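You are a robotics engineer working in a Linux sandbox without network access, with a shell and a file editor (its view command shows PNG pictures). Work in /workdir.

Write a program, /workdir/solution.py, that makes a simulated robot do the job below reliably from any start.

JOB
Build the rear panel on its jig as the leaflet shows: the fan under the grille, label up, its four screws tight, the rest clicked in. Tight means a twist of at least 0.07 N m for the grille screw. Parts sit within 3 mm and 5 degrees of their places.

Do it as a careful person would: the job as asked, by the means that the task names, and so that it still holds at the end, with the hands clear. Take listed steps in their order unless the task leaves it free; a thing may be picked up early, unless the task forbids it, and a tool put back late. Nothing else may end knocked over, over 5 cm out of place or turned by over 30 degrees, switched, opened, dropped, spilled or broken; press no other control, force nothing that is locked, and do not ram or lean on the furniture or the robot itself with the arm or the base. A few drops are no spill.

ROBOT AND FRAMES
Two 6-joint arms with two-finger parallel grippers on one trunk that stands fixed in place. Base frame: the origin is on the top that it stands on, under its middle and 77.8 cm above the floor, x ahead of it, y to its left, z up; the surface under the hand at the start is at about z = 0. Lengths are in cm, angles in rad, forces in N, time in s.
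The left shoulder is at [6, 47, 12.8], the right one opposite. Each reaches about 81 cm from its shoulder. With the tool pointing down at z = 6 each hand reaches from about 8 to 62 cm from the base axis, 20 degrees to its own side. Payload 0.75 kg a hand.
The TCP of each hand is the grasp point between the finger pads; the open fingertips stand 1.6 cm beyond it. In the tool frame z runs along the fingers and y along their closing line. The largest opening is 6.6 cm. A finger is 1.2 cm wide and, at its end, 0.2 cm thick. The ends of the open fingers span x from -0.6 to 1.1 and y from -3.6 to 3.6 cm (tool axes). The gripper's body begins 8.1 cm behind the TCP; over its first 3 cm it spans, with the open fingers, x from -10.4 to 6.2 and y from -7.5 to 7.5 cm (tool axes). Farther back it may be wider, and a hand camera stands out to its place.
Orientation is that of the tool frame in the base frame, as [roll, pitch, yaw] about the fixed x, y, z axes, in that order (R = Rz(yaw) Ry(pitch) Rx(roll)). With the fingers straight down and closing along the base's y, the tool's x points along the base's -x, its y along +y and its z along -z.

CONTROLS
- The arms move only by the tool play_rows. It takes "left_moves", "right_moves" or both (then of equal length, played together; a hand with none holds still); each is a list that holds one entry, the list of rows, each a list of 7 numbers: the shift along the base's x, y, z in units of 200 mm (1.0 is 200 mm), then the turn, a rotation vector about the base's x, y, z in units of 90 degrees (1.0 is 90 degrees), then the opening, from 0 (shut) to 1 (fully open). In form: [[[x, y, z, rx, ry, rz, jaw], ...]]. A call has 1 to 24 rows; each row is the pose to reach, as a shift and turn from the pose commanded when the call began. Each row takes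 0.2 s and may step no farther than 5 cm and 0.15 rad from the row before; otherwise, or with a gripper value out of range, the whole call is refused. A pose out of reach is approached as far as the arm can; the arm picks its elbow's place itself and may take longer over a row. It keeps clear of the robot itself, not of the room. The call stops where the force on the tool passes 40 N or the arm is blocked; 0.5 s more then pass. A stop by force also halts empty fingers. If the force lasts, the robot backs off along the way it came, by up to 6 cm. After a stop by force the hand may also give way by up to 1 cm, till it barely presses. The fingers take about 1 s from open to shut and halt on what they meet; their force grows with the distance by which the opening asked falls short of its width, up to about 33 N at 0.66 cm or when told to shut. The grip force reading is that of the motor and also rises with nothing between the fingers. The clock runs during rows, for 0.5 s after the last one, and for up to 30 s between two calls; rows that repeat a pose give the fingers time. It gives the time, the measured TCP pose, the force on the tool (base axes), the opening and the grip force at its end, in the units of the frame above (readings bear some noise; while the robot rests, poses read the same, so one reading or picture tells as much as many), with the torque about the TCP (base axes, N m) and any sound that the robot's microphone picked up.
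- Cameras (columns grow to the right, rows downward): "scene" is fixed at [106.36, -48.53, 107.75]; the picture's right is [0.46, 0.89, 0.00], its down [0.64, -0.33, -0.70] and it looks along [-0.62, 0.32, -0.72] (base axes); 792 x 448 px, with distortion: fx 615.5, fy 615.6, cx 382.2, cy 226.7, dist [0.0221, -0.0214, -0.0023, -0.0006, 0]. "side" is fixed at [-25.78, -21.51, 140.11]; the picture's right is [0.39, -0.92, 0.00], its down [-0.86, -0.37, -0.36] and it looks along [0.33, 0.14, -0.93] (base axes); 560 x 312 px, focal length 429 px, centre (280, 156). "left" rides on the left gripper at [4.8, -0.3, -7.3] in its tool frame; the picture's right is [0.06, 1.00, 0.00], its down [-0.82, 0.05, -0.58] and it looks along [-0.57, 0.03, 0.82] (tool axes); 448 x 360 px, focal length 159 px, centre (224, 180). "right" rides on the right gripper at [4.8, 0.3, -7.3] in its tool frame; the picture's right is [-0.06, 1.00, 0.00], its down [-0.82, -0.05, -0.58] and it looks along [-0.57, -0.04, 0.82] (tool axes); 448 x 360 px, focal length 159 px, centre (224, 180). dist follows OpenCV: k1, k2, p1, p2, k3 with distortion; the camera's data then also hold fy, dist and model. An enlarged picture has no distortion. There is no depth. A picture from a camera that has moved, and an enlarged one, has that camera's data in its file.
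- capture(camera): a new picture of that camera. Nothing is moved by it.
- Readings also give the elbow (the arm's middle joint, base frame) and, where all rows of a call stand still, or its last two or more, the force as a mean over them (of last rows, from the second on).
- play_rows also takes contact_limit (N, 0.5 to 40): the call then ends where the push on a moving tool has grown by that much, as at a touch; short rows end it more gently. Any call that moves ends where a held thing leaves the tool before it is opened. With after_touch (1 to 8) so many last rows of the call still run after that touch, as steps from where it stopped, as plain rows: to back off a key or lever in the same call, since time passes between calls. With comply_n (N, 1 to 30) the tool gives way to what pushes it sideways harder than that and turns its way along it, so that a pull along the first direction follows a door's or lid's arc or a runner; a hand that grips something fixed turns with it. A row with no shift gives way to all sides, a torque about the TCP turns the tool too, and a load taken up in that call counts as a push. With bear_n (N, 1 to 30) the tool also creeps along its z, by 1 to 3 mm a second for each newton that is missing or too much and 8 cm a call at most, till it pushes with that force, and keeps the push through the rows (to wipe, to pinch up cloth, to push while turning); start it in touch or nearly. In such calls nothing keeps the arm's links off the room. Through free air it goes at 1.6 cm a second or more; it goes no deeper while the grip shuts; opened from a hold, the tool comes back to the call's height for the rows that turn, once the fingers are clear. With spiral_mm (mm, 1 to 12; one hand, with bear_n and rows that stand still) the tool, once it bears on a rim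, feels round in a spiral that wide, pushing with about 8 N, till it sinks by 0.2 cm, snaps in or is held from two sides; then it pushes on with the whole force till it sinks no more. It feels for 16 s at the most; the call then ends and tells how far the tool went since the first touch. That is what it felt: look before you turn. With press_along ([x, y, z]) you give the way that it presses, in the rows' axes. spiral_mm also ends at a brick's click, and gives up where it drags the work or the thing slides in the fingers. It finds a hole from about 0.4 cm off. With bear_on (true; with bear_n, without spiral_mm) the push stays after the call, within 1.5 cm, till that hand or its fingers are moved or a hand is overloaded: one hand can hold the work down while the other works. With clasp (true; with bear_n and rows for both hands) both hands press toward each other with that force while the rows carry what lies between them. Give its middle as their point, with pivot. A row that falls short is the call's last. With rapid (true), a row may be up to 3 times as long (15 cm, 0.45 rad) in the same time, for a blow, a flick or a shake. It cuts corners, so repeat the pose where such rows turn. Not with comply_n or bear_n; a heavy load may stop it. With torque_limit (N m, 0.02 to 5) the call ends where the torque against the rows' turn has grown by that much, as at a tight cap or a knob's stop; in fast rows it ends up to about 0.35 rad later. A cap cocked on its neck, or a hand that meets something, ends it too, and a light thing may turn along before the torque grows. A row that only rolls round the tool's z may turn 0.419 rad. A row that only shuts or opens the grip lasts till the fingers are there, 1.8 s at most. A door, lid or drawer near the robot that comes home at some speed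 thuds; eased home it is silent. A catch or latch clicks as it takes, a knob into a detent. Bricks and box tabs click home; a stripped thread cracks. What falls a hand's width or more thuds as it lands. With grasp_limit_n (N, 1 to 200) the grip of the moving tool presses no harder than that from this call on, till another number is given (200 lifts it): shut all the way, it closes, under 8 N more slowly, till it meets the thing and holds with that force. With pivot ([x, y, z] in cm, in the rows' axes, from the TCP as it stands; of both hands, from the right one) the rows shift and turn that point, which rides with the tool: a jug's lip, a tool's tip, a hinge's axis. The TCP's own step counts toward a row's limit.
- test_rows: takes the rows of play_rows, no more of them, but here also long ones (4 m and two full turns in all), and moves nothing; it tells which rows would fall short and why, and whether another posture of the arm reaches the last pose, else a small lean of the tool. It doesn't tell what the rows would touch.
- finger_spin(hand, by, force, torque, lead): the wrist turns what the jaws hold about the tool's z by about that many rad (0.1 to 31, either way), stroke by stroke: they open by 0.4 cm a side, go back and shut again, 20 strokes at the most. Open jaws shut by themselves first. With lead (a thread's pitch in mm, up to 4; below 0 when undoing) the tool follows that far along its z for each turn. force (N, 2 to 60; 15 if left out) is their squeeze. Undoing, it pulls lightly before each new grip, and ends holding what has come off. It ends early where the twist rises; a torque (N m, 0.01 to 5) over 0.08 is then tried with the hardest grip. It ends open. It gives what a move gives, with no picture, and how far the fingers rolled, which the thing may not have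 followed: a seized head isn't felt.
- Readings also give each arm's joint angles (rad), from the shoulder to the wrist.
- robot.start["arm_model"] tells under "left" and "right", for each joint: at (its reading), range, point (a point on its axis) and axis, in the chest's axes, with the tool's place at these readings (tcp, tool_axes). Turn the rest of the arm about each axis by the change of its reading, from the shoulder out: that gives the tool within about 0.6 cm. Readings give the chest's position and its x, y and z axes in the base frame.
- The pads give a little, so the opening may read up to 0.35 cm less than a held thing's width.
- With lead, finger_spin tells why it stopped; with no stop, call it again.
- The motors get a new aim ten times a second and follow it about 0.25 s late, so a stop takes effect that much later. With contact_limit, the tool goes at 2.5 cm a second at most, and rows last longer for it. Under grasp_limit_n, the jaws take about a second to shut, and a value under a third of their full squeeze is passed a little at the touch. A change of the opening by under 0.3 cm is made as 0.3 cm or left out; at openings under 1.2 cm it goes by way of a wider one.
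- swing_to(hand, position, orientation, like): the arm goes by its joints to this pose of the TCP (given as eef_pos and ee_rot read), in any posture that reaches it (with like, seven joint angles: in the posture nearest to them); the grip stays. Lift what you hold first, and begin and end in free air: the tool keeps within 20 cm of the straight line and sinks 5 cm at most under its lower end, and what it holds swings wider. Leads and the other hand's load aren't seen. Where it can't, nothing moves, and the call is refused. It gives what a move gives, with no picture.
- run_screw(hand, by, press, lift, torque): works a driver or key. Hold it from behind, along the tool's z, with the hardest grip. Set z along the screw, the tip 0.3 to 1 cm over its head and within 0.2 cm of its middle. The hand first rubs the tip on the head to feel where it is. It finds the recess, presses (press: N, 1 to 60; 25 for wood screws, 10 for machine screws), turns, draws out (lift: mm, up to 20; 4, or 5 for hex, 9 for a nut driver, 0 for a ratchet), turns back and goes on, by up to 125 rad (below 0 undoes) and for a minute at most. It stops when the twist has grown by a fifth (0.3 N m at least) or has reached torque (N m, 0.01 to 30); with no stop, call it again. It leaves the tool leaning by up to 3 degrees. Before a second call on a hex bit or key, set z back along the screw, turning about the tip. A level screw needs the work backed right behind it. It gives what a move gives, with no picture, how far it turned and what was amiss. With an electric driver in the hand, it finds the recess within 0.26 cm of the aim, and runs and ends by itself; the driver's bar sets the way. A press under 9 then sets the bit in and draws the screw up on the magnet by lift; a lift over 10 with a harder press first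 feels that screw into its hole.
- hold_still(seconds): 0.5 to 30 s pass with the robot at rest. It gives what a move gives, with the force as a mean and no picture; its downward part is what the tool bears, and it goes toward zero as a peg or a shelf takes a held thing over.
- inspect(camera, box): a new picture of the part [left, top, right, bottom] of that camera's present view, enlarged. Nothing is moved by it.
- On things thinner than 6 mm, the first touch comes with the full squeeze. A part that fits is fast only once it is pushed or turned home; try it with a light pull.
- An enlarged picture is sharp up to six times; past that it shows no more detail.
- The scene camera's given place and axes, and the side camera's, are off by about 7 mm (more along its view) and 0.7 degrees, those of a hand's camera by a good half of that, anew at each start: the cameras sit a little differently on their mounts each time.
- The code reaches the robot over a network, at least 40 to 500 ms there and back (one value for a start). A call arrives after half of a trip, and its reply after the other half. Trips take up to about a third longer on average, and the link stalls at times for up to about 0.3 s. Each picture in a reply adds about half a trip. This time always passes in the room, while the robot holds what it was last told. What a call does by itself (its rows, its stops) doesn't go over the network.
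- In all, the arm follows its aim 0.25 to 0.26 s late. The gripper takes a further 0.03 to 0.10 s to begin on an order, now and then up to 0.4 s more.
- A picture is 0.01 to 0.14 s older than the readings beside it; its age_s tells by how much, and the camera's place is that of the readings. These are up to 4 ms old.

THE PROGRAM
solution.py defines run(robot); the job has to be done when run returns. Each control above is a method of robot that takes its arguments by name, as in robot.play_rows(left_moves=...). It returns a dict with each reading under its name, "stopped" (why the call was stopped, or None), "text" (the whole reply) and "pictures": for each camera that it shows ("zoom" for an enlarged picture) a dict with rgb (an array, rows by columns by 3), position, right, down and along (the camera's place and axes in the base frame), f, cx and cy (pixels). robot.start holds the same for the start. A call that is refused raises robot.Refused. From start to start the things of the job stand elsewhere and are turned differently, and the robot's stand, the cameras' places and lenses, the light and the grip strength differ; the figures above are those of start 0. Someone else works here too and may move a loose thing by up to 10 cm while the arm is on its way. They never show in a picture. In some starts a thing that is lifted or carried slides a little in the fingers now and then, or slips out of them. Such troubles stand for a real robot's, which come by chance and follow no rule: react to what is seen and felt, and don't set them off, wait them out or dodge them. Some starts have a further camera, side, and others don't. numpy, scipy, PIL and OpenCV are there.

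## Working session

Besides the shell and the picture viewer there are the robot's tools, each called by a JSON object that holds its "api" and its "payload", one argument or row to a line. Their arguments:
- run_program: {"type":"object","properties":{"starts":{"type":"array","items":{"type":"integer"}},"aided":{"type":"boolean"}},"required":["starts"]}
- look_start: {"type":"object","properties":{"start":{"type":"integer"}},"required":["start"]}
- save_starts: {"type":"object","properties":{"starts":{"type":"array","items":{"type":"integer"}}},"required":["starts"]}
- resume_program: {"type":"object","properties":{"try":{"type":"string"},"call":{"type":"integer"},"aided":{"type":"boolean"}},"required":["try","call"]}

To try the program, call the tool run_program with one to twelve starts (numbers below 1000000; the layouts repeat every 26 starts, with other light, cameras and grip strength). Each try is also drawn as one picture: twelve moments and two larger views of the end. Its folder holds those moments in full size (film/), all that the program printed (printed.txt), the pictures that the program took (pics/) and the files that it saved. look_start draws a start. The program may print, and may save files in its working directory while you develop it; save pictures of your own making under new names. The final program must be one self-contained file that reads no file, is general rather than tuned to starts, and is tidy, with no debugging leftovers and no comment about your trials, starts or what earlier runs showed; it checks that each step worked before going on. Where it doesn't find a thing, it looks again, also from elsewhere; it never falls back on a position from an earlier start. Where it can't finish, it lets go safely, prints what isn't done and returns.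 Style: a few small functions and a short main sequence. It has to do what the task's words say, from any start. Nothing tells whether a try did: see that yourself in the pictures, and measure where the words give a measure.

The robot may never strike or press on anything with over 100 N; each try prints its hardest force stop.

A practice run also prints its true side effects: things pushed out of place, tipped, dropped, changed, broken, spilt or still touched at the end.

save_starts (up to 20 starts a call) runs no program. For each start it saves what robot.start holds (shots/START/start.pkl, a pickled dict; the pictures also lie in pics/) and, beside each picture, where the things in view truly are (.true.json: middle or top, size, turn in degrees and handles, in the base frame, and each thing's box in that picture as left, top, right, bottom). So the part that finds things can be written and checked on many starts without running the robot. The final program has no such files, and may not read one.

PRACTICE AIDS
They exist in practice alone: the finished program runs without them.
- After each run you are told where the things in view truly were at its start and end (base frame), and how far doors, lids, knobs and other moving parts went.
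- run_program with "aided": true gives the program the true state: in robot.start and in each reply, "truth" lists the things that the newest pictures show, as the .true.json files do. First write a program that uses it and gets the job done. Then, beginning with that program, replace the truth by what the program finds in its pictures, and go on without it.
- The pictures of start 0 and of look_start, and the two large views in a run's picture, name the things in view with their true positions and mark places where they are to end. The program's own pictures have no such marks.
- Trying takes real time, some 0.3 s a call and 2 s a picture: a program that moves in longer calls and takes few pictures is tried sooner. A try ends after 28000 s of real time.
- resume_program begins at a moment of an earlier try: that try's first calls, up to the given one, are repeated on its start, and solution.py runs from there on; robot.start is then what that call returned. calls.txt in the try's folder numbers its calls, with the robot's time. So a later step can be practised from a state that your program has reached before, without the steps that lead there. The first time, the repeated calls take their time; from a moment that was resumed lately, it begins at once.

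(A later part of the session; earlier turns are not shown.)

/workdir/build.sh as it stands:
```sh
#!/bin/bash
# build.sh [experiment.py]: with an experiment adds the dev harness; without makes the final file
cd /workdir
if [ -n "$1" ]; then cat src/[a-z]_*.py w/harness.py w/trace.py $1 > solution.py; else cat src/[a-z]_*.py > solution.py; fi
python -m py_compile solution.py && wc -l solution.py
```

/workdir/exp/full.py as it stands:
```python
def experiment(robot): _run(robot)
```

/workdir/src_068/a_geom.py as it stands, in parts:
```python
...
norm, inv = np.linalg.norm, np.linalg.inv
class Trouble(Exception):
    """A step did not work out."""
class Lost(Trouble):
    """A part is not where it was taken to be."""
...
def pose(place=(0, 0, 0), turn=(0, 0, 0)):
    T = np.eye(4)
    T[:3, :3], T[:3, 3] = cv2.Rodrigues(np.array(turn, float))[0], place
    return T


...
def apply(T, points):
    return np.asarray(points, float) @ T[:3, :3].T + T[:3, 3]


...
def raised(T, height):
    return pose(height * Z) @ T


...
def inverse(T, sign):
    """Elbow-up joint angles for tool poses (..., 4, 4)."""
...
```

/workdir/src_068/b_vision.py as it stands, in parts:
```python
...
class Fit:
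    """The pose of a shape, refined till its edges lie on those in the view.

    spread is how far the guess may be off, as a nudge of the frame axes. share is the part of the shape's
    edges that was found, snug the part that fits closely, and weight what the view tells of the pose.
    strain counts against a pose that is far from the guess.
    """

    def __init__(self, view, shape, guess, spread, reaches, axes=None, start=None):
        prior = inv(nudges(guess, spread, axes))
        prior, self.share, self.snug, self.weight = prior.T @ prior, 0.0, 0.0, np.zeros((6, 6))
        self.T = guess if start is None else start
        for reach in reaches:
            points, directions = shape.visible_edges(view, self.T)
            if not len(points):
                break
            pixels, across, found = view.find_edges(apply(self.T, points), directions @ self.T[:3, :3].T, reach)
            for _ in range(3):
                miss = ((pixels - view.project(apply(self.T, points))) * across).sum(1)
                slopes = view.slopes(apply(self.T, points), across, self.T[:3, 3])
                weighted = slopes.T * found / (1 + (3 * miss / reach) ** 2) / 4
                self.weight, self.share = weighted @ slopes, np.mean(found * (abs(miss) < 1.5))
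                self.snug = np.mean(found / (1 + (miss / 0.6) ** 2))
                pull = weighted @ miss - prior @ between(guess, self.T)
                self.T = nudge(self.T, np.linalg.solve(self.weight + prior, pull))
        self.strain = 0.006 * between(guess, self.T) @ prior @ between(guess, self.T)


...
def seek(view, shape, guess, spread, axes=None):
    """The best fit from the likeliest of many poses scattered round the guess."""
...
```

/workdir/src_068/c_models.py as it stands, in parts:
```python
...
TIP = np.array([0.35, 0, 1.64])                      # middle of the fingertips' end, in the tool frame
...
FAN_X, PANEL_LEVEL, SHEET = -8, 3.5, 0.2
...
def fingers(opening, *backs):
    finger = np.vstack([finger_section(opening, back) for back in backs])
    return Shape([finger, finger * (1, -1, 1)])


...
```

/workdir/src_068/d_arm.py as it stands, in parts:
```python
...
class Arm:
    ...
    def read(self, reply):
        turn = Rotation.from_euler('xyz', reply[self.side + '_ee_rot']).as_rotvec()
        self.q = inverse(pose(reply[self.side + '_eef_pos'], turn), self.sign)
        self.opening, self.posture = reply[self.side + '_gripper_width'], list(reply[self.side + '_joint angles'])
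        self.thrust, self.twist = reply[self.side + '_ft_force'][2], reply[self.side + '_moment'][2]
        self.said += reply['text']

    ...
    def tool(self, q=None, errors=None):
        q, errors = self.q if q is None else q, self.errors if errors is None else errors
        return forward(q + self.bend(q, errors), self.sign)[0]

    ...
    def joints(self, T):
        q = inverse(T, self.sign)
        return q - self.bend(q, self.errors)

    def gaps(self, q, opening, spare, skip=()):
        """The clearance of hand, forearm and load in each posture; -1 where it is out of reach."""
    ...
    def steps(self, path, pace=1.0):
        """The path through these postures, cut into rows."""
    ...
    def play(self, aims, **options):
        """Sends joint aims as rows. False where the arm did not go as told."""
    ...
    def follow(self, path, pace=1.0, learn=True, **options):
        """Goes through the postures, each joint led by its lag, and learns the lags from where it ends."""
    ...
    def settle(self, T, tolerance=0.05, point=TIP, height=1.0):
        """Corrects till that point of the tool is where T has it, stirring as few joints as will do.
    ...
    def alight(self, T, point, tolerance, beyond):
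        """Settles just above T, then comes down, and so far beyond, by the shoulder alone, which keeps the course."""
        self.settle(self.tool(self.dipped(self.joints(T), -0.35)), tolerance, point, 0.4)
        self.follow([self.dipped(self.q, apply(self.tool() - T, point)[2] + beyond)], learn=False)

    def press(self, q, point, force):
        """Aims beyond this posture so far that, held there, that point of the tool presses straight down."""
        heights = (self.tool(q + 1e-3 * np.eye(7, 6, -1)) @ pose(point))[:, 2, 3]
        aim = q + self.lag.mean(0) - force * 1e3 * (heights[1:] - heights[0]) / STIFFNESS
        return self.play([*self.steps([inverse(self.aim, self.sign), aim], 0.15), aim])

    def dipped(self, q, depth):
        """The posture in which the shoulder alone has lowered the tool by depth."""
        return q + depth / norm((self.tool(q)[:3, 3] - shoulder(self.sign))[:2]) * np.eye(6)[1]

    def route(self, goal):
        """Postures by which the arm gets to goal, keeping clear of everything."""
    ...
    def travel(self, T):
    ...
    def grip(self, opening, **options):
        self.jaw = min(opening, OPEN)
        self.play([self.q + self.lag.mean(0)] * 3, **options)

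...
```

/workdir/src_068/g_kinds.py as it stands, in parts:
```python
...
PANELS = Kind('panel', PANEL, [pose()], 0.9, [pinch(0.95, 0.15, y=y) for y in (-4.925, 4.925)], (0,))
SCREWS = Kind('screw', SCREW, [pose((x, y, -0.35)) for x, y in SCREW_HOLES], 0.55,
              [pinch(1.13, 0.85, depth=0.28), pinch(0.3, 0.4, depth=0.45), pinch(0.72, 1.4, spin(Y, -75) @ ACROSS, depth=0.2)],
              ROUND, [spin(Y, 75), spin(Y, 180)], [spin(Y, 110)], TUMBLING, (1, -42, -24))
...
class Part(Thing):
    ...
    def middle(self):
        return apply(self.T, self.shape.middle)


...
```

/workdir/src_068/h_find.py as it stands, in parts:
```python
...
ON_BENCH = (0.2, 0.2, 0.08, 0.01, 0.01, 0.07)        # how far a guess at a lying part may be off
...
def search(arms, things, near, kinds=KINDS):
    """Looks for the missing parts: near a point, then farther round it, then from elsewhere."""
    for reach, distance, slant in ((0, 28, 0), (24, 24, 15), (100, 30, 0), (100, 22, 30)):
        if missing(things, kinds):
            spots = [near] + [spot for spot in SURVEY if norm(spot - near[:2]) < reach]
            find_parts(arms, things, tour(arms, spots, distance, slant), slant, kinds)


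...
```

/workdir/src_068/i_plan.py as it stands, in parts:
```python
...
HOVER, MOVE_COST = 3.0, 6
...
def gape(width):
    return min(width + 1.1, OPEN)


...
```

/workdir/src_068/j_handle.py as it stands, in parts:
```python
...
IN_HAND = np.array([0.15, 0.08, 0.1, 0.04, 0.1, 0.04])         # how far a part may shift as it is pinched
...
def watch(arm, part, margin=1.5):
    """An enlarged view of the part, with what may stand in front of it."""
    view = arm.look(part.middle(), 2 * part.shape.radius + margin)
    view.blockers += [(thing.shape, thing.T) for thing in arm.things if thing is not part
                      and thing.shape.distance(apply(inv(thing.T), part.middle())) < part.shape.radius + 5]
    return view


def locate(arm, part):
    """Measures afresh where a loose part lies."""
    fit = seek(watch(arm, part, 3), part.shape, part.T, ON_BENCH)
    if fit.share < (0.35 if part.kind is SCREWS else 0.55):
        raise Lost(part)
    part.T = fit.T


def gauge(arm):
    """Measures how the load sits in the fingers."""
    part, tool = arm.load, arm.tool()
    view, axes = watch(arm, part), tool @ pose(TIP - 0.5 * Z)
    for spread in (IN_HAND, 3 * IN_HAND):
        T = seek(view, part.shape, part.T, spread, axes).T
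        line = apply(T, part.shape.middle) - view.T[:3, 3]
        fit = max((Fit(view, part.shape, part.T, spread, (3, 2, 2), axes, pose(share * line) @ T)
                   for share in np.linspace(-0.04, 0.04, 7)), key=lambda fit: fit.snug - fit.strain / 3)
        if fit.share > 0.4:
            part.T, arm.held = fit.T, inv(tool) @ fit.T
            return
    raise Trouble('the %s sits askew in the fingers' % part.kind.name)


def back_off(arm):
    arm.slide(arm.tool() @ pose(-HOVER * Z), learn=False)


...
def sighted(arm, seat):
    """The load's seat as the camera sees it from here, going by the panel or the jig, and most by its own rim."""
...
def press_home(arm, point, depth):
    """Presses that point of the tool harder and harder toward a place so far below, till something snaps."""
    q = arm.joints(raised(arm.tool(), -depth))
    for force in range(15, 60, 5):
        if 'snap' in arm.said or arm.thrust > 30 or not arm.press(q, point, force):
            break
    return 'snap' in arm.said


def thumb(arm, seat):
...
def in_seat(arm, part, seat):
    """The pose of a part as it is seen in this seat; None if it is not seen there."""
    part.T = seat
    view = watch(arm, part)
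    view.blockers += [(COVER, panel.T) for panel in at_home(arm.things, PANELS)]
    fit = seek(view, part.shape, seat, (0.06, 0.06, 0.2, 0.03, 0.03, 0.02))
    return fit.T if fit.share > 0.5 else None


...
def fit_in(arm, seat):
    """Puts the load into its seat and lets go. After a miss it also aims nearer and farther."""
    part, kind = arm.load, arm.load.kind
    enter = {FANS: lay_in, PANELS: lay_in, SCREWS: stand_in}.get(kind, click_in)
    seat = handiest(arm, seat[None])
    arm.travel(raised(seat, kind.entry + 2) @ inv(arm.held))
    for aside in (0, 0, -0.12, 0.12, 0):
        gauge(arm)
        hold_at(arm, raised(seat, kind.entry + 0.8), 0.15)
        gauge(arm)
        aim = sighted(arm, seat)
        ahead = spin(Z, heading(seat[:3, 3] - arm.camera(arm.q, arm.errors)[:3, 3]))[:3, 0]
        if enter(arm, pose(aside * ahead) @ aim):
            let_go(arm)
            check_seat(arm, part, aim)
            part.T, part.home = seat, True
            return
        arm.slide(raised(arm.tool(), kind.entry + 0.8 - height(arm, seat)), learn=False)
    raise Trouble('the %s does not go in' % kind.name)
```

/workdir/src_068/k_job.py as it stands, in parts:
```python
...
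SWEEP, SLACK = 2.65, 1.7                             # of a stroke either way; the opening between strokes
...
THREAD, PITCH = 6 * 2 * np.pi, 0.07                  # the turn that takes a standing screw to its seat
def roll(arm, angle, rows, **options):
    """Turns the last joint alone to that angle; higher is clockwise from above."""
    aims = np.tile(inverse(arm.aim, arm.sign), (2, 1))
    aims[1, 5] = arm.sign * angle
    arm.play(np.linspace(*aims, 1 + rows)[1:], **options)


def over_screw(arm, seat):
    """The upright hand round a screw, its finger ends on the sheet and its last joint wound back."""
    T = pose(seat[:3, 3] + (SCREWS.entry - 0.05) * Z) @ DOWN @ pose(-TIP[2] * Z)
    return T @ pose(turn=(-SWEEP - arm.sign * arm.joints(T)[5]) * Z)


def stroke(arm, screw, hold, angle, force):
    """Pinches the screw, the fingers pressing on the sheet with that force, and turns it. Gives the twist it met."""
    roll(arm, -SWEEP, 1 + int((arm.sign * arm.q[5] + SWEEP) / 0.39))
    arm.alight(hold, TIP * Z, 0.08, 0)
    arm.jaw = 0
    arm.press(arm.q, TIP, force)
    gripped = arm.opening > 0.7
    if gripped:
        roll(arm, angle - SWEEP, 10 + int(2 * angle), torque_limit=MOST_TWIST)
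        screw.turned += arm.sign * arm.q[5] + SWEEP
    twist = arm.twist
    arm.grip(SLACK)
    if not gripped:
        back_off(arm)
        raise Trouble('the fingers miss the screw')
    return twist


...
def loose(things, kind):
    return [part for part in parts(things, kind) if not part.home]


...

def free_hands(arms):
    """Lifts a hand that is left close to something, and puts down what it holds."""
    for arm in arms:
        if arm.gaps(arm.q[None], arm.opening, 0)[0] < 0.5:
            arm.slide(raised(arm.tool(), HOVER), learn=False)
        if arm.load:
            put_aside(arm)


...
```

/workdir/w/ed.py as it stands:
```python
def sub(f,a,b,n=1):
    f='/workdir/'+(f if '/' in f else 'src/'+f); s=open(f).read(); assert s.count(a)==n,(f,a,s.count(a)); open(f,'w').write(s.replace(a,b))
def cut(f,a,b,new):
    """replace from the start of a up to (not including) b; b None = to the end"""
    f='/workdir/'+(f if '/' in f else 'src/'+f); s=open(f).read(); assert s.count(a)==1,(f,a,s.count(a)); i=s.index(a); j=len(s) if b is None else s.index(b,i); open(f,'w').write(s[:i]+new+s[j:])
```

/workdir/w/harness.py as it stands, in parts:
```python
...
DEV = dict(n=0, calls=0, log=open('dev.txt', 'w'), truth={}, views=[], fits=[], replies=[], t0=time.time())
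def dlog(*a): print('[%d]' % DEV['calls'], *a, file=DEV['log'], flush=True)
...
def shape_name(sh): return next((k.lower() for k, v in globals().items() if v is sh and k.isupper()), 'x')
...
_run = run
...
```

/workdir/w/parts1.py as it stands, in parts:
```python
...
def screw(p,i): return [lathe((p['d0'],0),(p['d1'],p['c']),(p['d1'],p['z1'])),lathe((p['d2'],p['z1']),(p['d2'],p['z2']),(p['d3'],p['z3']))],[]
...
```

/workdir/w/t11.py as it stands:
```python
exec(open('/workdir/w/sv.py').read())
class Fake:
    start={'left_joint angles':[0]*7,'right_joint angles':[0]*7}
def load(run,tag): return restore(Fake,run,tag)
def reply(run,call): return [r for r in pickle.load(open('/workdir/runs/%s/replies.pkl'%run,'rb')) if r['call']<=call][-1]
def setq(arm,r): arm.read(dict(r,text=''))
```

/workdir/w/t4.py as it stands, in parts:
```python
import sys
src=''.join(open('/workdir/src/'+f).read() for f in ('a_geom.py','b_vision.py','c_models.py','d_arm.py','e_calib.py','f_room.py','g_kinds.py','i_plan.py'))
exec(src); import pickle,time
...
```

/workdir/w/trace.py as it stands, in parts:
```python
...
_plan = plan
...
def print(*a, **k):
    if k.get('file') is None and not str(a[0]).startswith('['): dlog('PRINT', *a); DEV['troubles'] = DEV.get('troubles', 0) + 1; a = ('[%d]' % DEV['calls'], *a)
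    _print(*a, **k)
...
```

```bash
cd /workdir && cat > /tmp/e.py <<'E'
exec(open('/workdir/w/ed.py').read())
# cross edges
sub('b_vision', """edges that was found, snug the part that fits closely, and weight what the view tells of the pose.
    strain counts against a pose that is far from the guess.""", """edges that was found, crosswise that of the edges across its length, snug the part that fits closely, and
    weight what the view tells of the pose. strain counts against a pose that is far from the guess.""")
sub('b_vision', "prior, self.share, self.snug, self.weight = prior.T @ prior, 0.0, 0.0, np.zeros((6, 6))",
    "prior, self.weight = prior.T @ prior, np.zeros((6, 6))\n        self.share = self.crosswise = self.snug = 0.0")
sub('b_vision', """                self.snug = np.mean""", """                self.crosswise = np.average(found * (abs(miss) < 1.5), weights=1.01 - (directions[:, 0] / norm(directions, axis=1)) ** 2)
                self.snug = np.mean""")
sub('j_handle', '''def locate(arm, part):
    """Measures afresh where a loose part lies."""
    fit = seek(watch(arm, part, 3), part.shape, part.T, ON_BENCH)
    if fit.share < (0.35 if part.kind is SCREWS else 0.55):
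        raise Lost(part)
    part.T = fit.T
''', '''def trusted(fit, part, share):
    """Whether a fit finds that share of the edges. The panel's flanges fit anywhere along it, so its holes must too."""
    return fit.share > share and (part.kind is not PANELS or fit.crosswise > 0.62)


def locate(arm, part):
    """Measures afresh where a loose part lies."""
    fit = seek(watch(arm, part, 3), part.shape, part.T, ON_BENCH)
    if not trusted(fit, part, 0.3 if part.kind is SCREWS else 0.55) or fit.crosswise < 0.6 * fit.share:
        raise Lost(part)
    part.T = fit.T
''')
cut('j_handle', 'def gauge(arm):', 'def back_off', '''def in_fingers(arm, view, spread):
    """The load's fit in the view, also tried nearer and farther."""
    part, axes = arm.load, arm.tool() @ pose(TIP - 0.5 * Z)
    T = seek(view, part.shape, part.T, spread, axes).T
    line = apply(T, part.shape.middle) - view.T[:3, 3]
    return max((Fit(view, part.shape, part.T, spread, (3, 2, 2), axes, pose(share * line) @ T)
                for share in np.linspace(-0.04, 0.04, 7)), key=lambda fit: fit.snug - fit.strain / 3)


def gauge(arm):
    """Measures how the load sits in the fingers."""
    part, view = arm.load, watch(arm, arm.load)
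    fit = in_fingers(arm, view, IN_HAND)
    if not trusted(fit, part, 0.45):
        wider = in_fingers(arm, view, 3 * IN_HAND)
        fit = wider if wider.share + wider.crosswise > fit.share + fit.crosswise + 0.2 else fit
    if not trusted(fit, part, 0.3):
        raise Trouble('the %s sits askew in the fingers' % part.kind.name)
    part.T, arm.held = fit.T, inv(arm.tool()) @ fit.T


''')
sub('j_handle', "return fit.T if fit.share > 0.5 else None", "return fit.T if trusted(fit, part, 0.5) else None")
sub('j_handle', "        aim = sighted(arm, seat)\n", "        aim = seat if kind is PANELS else sighted(arm, seat)\n")
# ease off after pressing
sub('d_arm', '''    def dipped(self''', '''    def relax(self):
        """Stops pressing."""
        self.play(self.steps([inverse(self.aim, self.sign), self.q + self.lag.mean(0)], 0.5))

    def dipped(self''')
sub('j_handle', """            break
    return 'snap' in arm.said
""", """            break
    snapped = 'snap' in arm.said
    arm.relax()
    return snapped
""")
sub('k_job', """    twist = arm.twist
    arm.grip(SLACK)""", """    twist = arm.twist
    if force > 10:
        arm.relax()
    arm.grip(SLACK)""")
sub('d_arm', """        self.follow([self.dipped(self.q, apply(self.tool() - T, point)[2] + beyond)], learn=False)
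""", """        self.follow([self.dipped(self.q, apply(self.tool() - T, point)[2] + beyond)], learn=False)
        short = apply(self.tool() - T, point)[2]
        if short > 0.1:
            self.play([self.dipped(inverse(self.aim, self.sign), short)] * 3)
""")
sub('k_job', '''    """Lifts a hand that is left close to something, and puts down what it holds."""
    for arm in arms:
''', '''    """Lifts a hand that is left close to something, and puts down what it holds."""
    for arm in arms:
''')
sub('k_job', """            free_hands(arms)
            if lost:
                search(arms, things, lost[-1].middle(), [lost.pop().kind])
            else:
""", """            laden = any(arm.load for arm in arms)
            free_hands(arms)
            if lost:
                search(arms, things, lost[-1].middle(), [lost.pop().kind])
            elif not laden:
""")
E
python /tmp/e.py; cat w/ed.py; ./build.sh exp/full.py; cat > w/t24.py <<'E'
exec(open('/workdir/w/t11.py').read())
arms, things, jig = load('068_start21', 'screw4'); arm = arms[1]
part = [p for p in loose(things, SCREWS)][0]; print(part.middle())
for t in things:
    if not isinstance(t, Part): print(shape_name(t.shape), t.T[:3, 3])
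for d in range(4):
    a, g, T, b, fin = _plan(arms, part, raised(jig.T, PANEL_LEVEL) @ SCREWS.seats[3], True, d)
    a.jaw = gape(SCREWS.widths[g]); H = T @ SCREWS.grips[g] @ pose(-HOVER * Z); q = a.joints(H)
    ok = []
    for i in range(4):
        t0 = time.time()
        try: a.route(q); ok.append((1, round(time.time() - t0, 1)))
        except Trouble: ok.append((0, round(time.time() - t0, 1)))
    print(a.side, q, a.gaps(q[None], a.jaw, .5), [a.gaps(a.joints(raised(H, h))[None], a.jaw, .5)[0].round(2) for h in (2, 5, 10, 16, 22)], ok)
E
python w/t24.py
```

```text
def sub(f,a,b,n=1):
    f='/workdir/'+(f if '/' in f else 'src/'+f); s=open(f).read(); assert s.count(a)==n,(f,a,s.count(a)); open(f,'w').write(s.replace(a,b))
def cut(f,a,b,new):
    """replace from the start of a up to (not including) b; b None = to the end"""
    f='/workdir/'+(f if '/' in f else 'src/'+f); s=open(f).read(); assert s.count(a)==1,(f,a,s.count(a)); i=s.index(a); j=len(s) if b is None else s.index(b,i); open(f,'w').write(s[:i]+new+s[j:])
1751 solution.py
[ 23.62 -41.99   0.38]
[592] x [0. 0. 0.]
[592] x [  6. -47.   0.]
[592] x [ 6. 47.  0.]
[592] jig [25.75 -2.38  0.  ]
[592] leaflet [ 61.5 -13.5   0. ]
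[592] driver_stand [ 34.   -33.25   0.  ]
[592] screw_rest [ 19.75 -29.5    0.  ]
[592] right [ 0.35 -0.34  2.56 -0.07  0.91 -1.05] [1.3] [np.float64(1.37), np.float64(1.37), np.float64(1.37), np.float64(3.72), np.float64(25.15)] [(0, 3.7), (0, 3.7), (0, 3.7), (0, 4.0)]
[592] right [ 0.28 -0.33  2.55 -0.03  0.92  0.52] [0.55] [np.float64(0.55), np.float64(0.55), np.float64(0.55), np.float64(4.12), np.float64(25.18)] [(1, 0.3), (1, 3.1), (1, 2.8), (1, 0.7)]
[592] right [ 0.28 -0.33  2.55 -0.03  0.92  0.52] [0.55] [np.float64(0.55), np.float64(0.55), np.float64(0.55), np.float64(4.12), np.float64(25.18)] [(1, 0.4), (1, 1.1), (1, 0.6), (1, 1.4)]
[592] right [ 0.23 -0.27  2.51  0.03  1.   -2.71] [1.31] [np.float64(1.31), np.float64(1.31), np.float64(1.31), np.float64(3.31), np.float64(25.1)] [(0, 4.4), (0, 4.5), (0, 4.6), (0, 4.6)]Traceback (most recent call last):
  File "/tmp/e.py", line 3, in <module>
    sub('b_vision', """edges that was found, snug the part that fits closely, and weight what the view tells of the pose.
    ~~~^^^^^^^^^^^^^^^^^^^^^^^^^^^^^^^^^^^^^^^^^^^^^^^^^^^^^^^^^^^^^^^^^^^^^^^^^^^^^^^^^^^^^^^^^^^^^^^^^^^^^^^^^^^^^^^^^^
        strain counts against a pose that is far from the guess.""", """edges that was found, crosswise that of the edges across its length, snug the part that fits closely, and
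        ^^^^^^^^^^^^^^^^^^^^^^^^^^^^^^^^^^^^^^^^^^^^^^^^^^^^^^^^^^^^^^^^^^^^^^^^^^^^^^^^^^^^^^^^^^^^^^^^^^^^^^^^^^^^^^^^^^^^^^^^^^^^^^^^^^^^^^^^^^^^^^^^^^^^^^^^^^^^^^^^^^^^^^^^^
        weight what the view tells of the pose. strain counts against a pose that is far from the guess.""")
        ^^^^^^^^^^^^^^^^^^^^^^^^^^^^^^^^^^^^^^^^^^^^^^^^^^^^^^^^^^^^^^^^^^^^^^^^^^^^^^^^^^^^^^^^^^^^^^^^^^^^
  File "<string>", line 2, in sub
FileNotFoundError: [Errno 2] No such file or directory: '/workdir/src/b_vision'
```

```bash
cd /workdir && sed -i "s|f='/workdir/'+(f if '/' in f else 'src/'+f);|f='/workdir/'+(f if '/' in f else 'src/'+f+'.py'*(f[-3:]!='.py'));|" w/ed.py && cat >> /tmp/e.py <<'E'
sub('d_arm', "away = norm(self.tool(rows)[:, None, :3, 3] - tools[:, :3, 3], axis=2)", "away = norm((self.tool(rows)[:, None, :3, 3] - tools[:, :3, 3]) * (1, 1, 0.15), axis=2)")
E
python /tmp/e.py; ./build.sh exp/full.py; python w/t24.py | tail -4 | sed 's/np.float64//g'
cat > exp/torque.py <<'E'
def seen_yaw(arm, seat):
    arm.robot.inspect(camera=arm.side, box=[150, 60, 300, 180]); r = DEV['last']
    ts = [t for t in DEV['truth'] if t['name'] == 'grille screw' and norm(np.array(t['centre'][:2]) - seat[:2, 3]) < 1.5]
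    return ts[0]['yaw'] if ts else np.nan, r.get(arm.side + '_moment', [0, 0, np.nan])[2]
def probe(arm, screw, seat, tag):
    m = [arm.twist]; y, a = seen_yaw(arm, seat); m.append(a)
    for _ in range(2): m.append(arm.robot.hold_still(seconds=0.6)[arm.side + '_moment'][2])
    lag = inverse(arm.aim, arm.sign)[5] - arm.q[5]
    dlog('TQ', tag, 'j6 %.3f' % (arm.sign * arm.q[5]), 'lag %.4f' % (arm.sign * lag), 'yaw', y, 'M', *m, 'Fz', arm.thrust, 'w', arm.opening)
def slow(arm, screw, seat, hold, force, steps, size, tag):
    roll(arm, -SWEEP, 1 + int((arm.sign * arm.q[5] + SWEEP) / 0.39))
    arm.alight(hold, TIP * Z, 0.08, 0); arm.jaw = 0; arm.press(arm.q, TIP, force)
    probe(arm, screw, seat, '%s %d 0' % (tag, force))
    for i in range(steps):
        roll(arm, (i + 1) * size - SWEEP, 3 + int(size * 8)); probe(arm, screw, seat, '%s %d %d' % (tag, force, i + 1))
    screw.turned += steps * size
    arm.relax(); arm.grip(SLACK); dlog('TQ open', seen_yaw(arm, seat))
def tighten(arms, doubt, screw, seat):
    arm = max(arms, key=lambda arm: arm.gaps(arm.joints(over_screw(arm, seat))[None], SLACK, 0, arm.things)[0])
    arm.jaw = SLACK
    arm.travel(raised(over_screw(arm, seat), 2))
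    seen = in_seat(arm, screw, raised(seat, -PITCH * min(screw.turned, THREAD) / 2 / np.pi))
    hold = over_screw(arm, seat if seen is None else pose((*seen[:2, 3], seat[2, 3])))
    arm.settle(raised(hold, 0.8), point=TIP * Z); dlog('TQ start', seen_yaw(arm, seat))
    while screw.turned < THREAD - 1.5:
        stroke(arm, screw, hold @ pose(-0.1 * X), min(2 * SWEEP, THREAD - 1 - screw.turned), 3)
    DEV['k'] = DEV.get('k', -1) + 1; mid = hold @ pose(-TIP[0] * X)
    slow(arm, screw, seat, mid, (3, 26, 3, 12)[DEV['k'] % 4], 12, 0.25, 'ramp')
    for force in (3, 3, 12, 3, 26, 3, 26, 3): slow(arm, screw, seat, mid, force, 1, 1.0, 'cycle')
    back_off(arm); in_seat(arm, screw, raised(seat, -PITCH * THREAD / 2 / np.pi)); screw.tight = True
def experiment(robot): _run(robot)
E
./build.sh exp/torque.py
```

```text
1776 solution.py
[592] right [ 0.35 -0.34  2.56 -0.07  0.91 -1.05] [1.3] [(1.37), (1.37), (1.37), (3.72), (25.15)] [(1, 0.7), (1, 1.3), (1, 0.3), (1, 1.5)]
[592] right [ 0.28 -0.33  2.55 -0.03  0.92  0.52] [0.55] [(0.55), (0.55), (0.55), (4.12), (25.18)] [(1, 0.2), (1, 0.6), (1, 0.6), (1, 0.4)]
[592] right [ 0.28 -0.33  2.55 -0.03  0.92  0.52] [0.55] [(0.55), (0.55), (0.55), (4.12), (25.18)] [(1, 0.3), (1, 0.3), (1, 0.6), (1, 0.3)]
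[592] right [ 0.23 -0.27  2.51  0.03  1.   -2.71] [1.31] [(1.31), (1.31), (1.31), (3.31), (25.1)] [(1, 2.1), (1, 3.3), (1, 0.6), (1, 1.3)]
1806 solution.py
```

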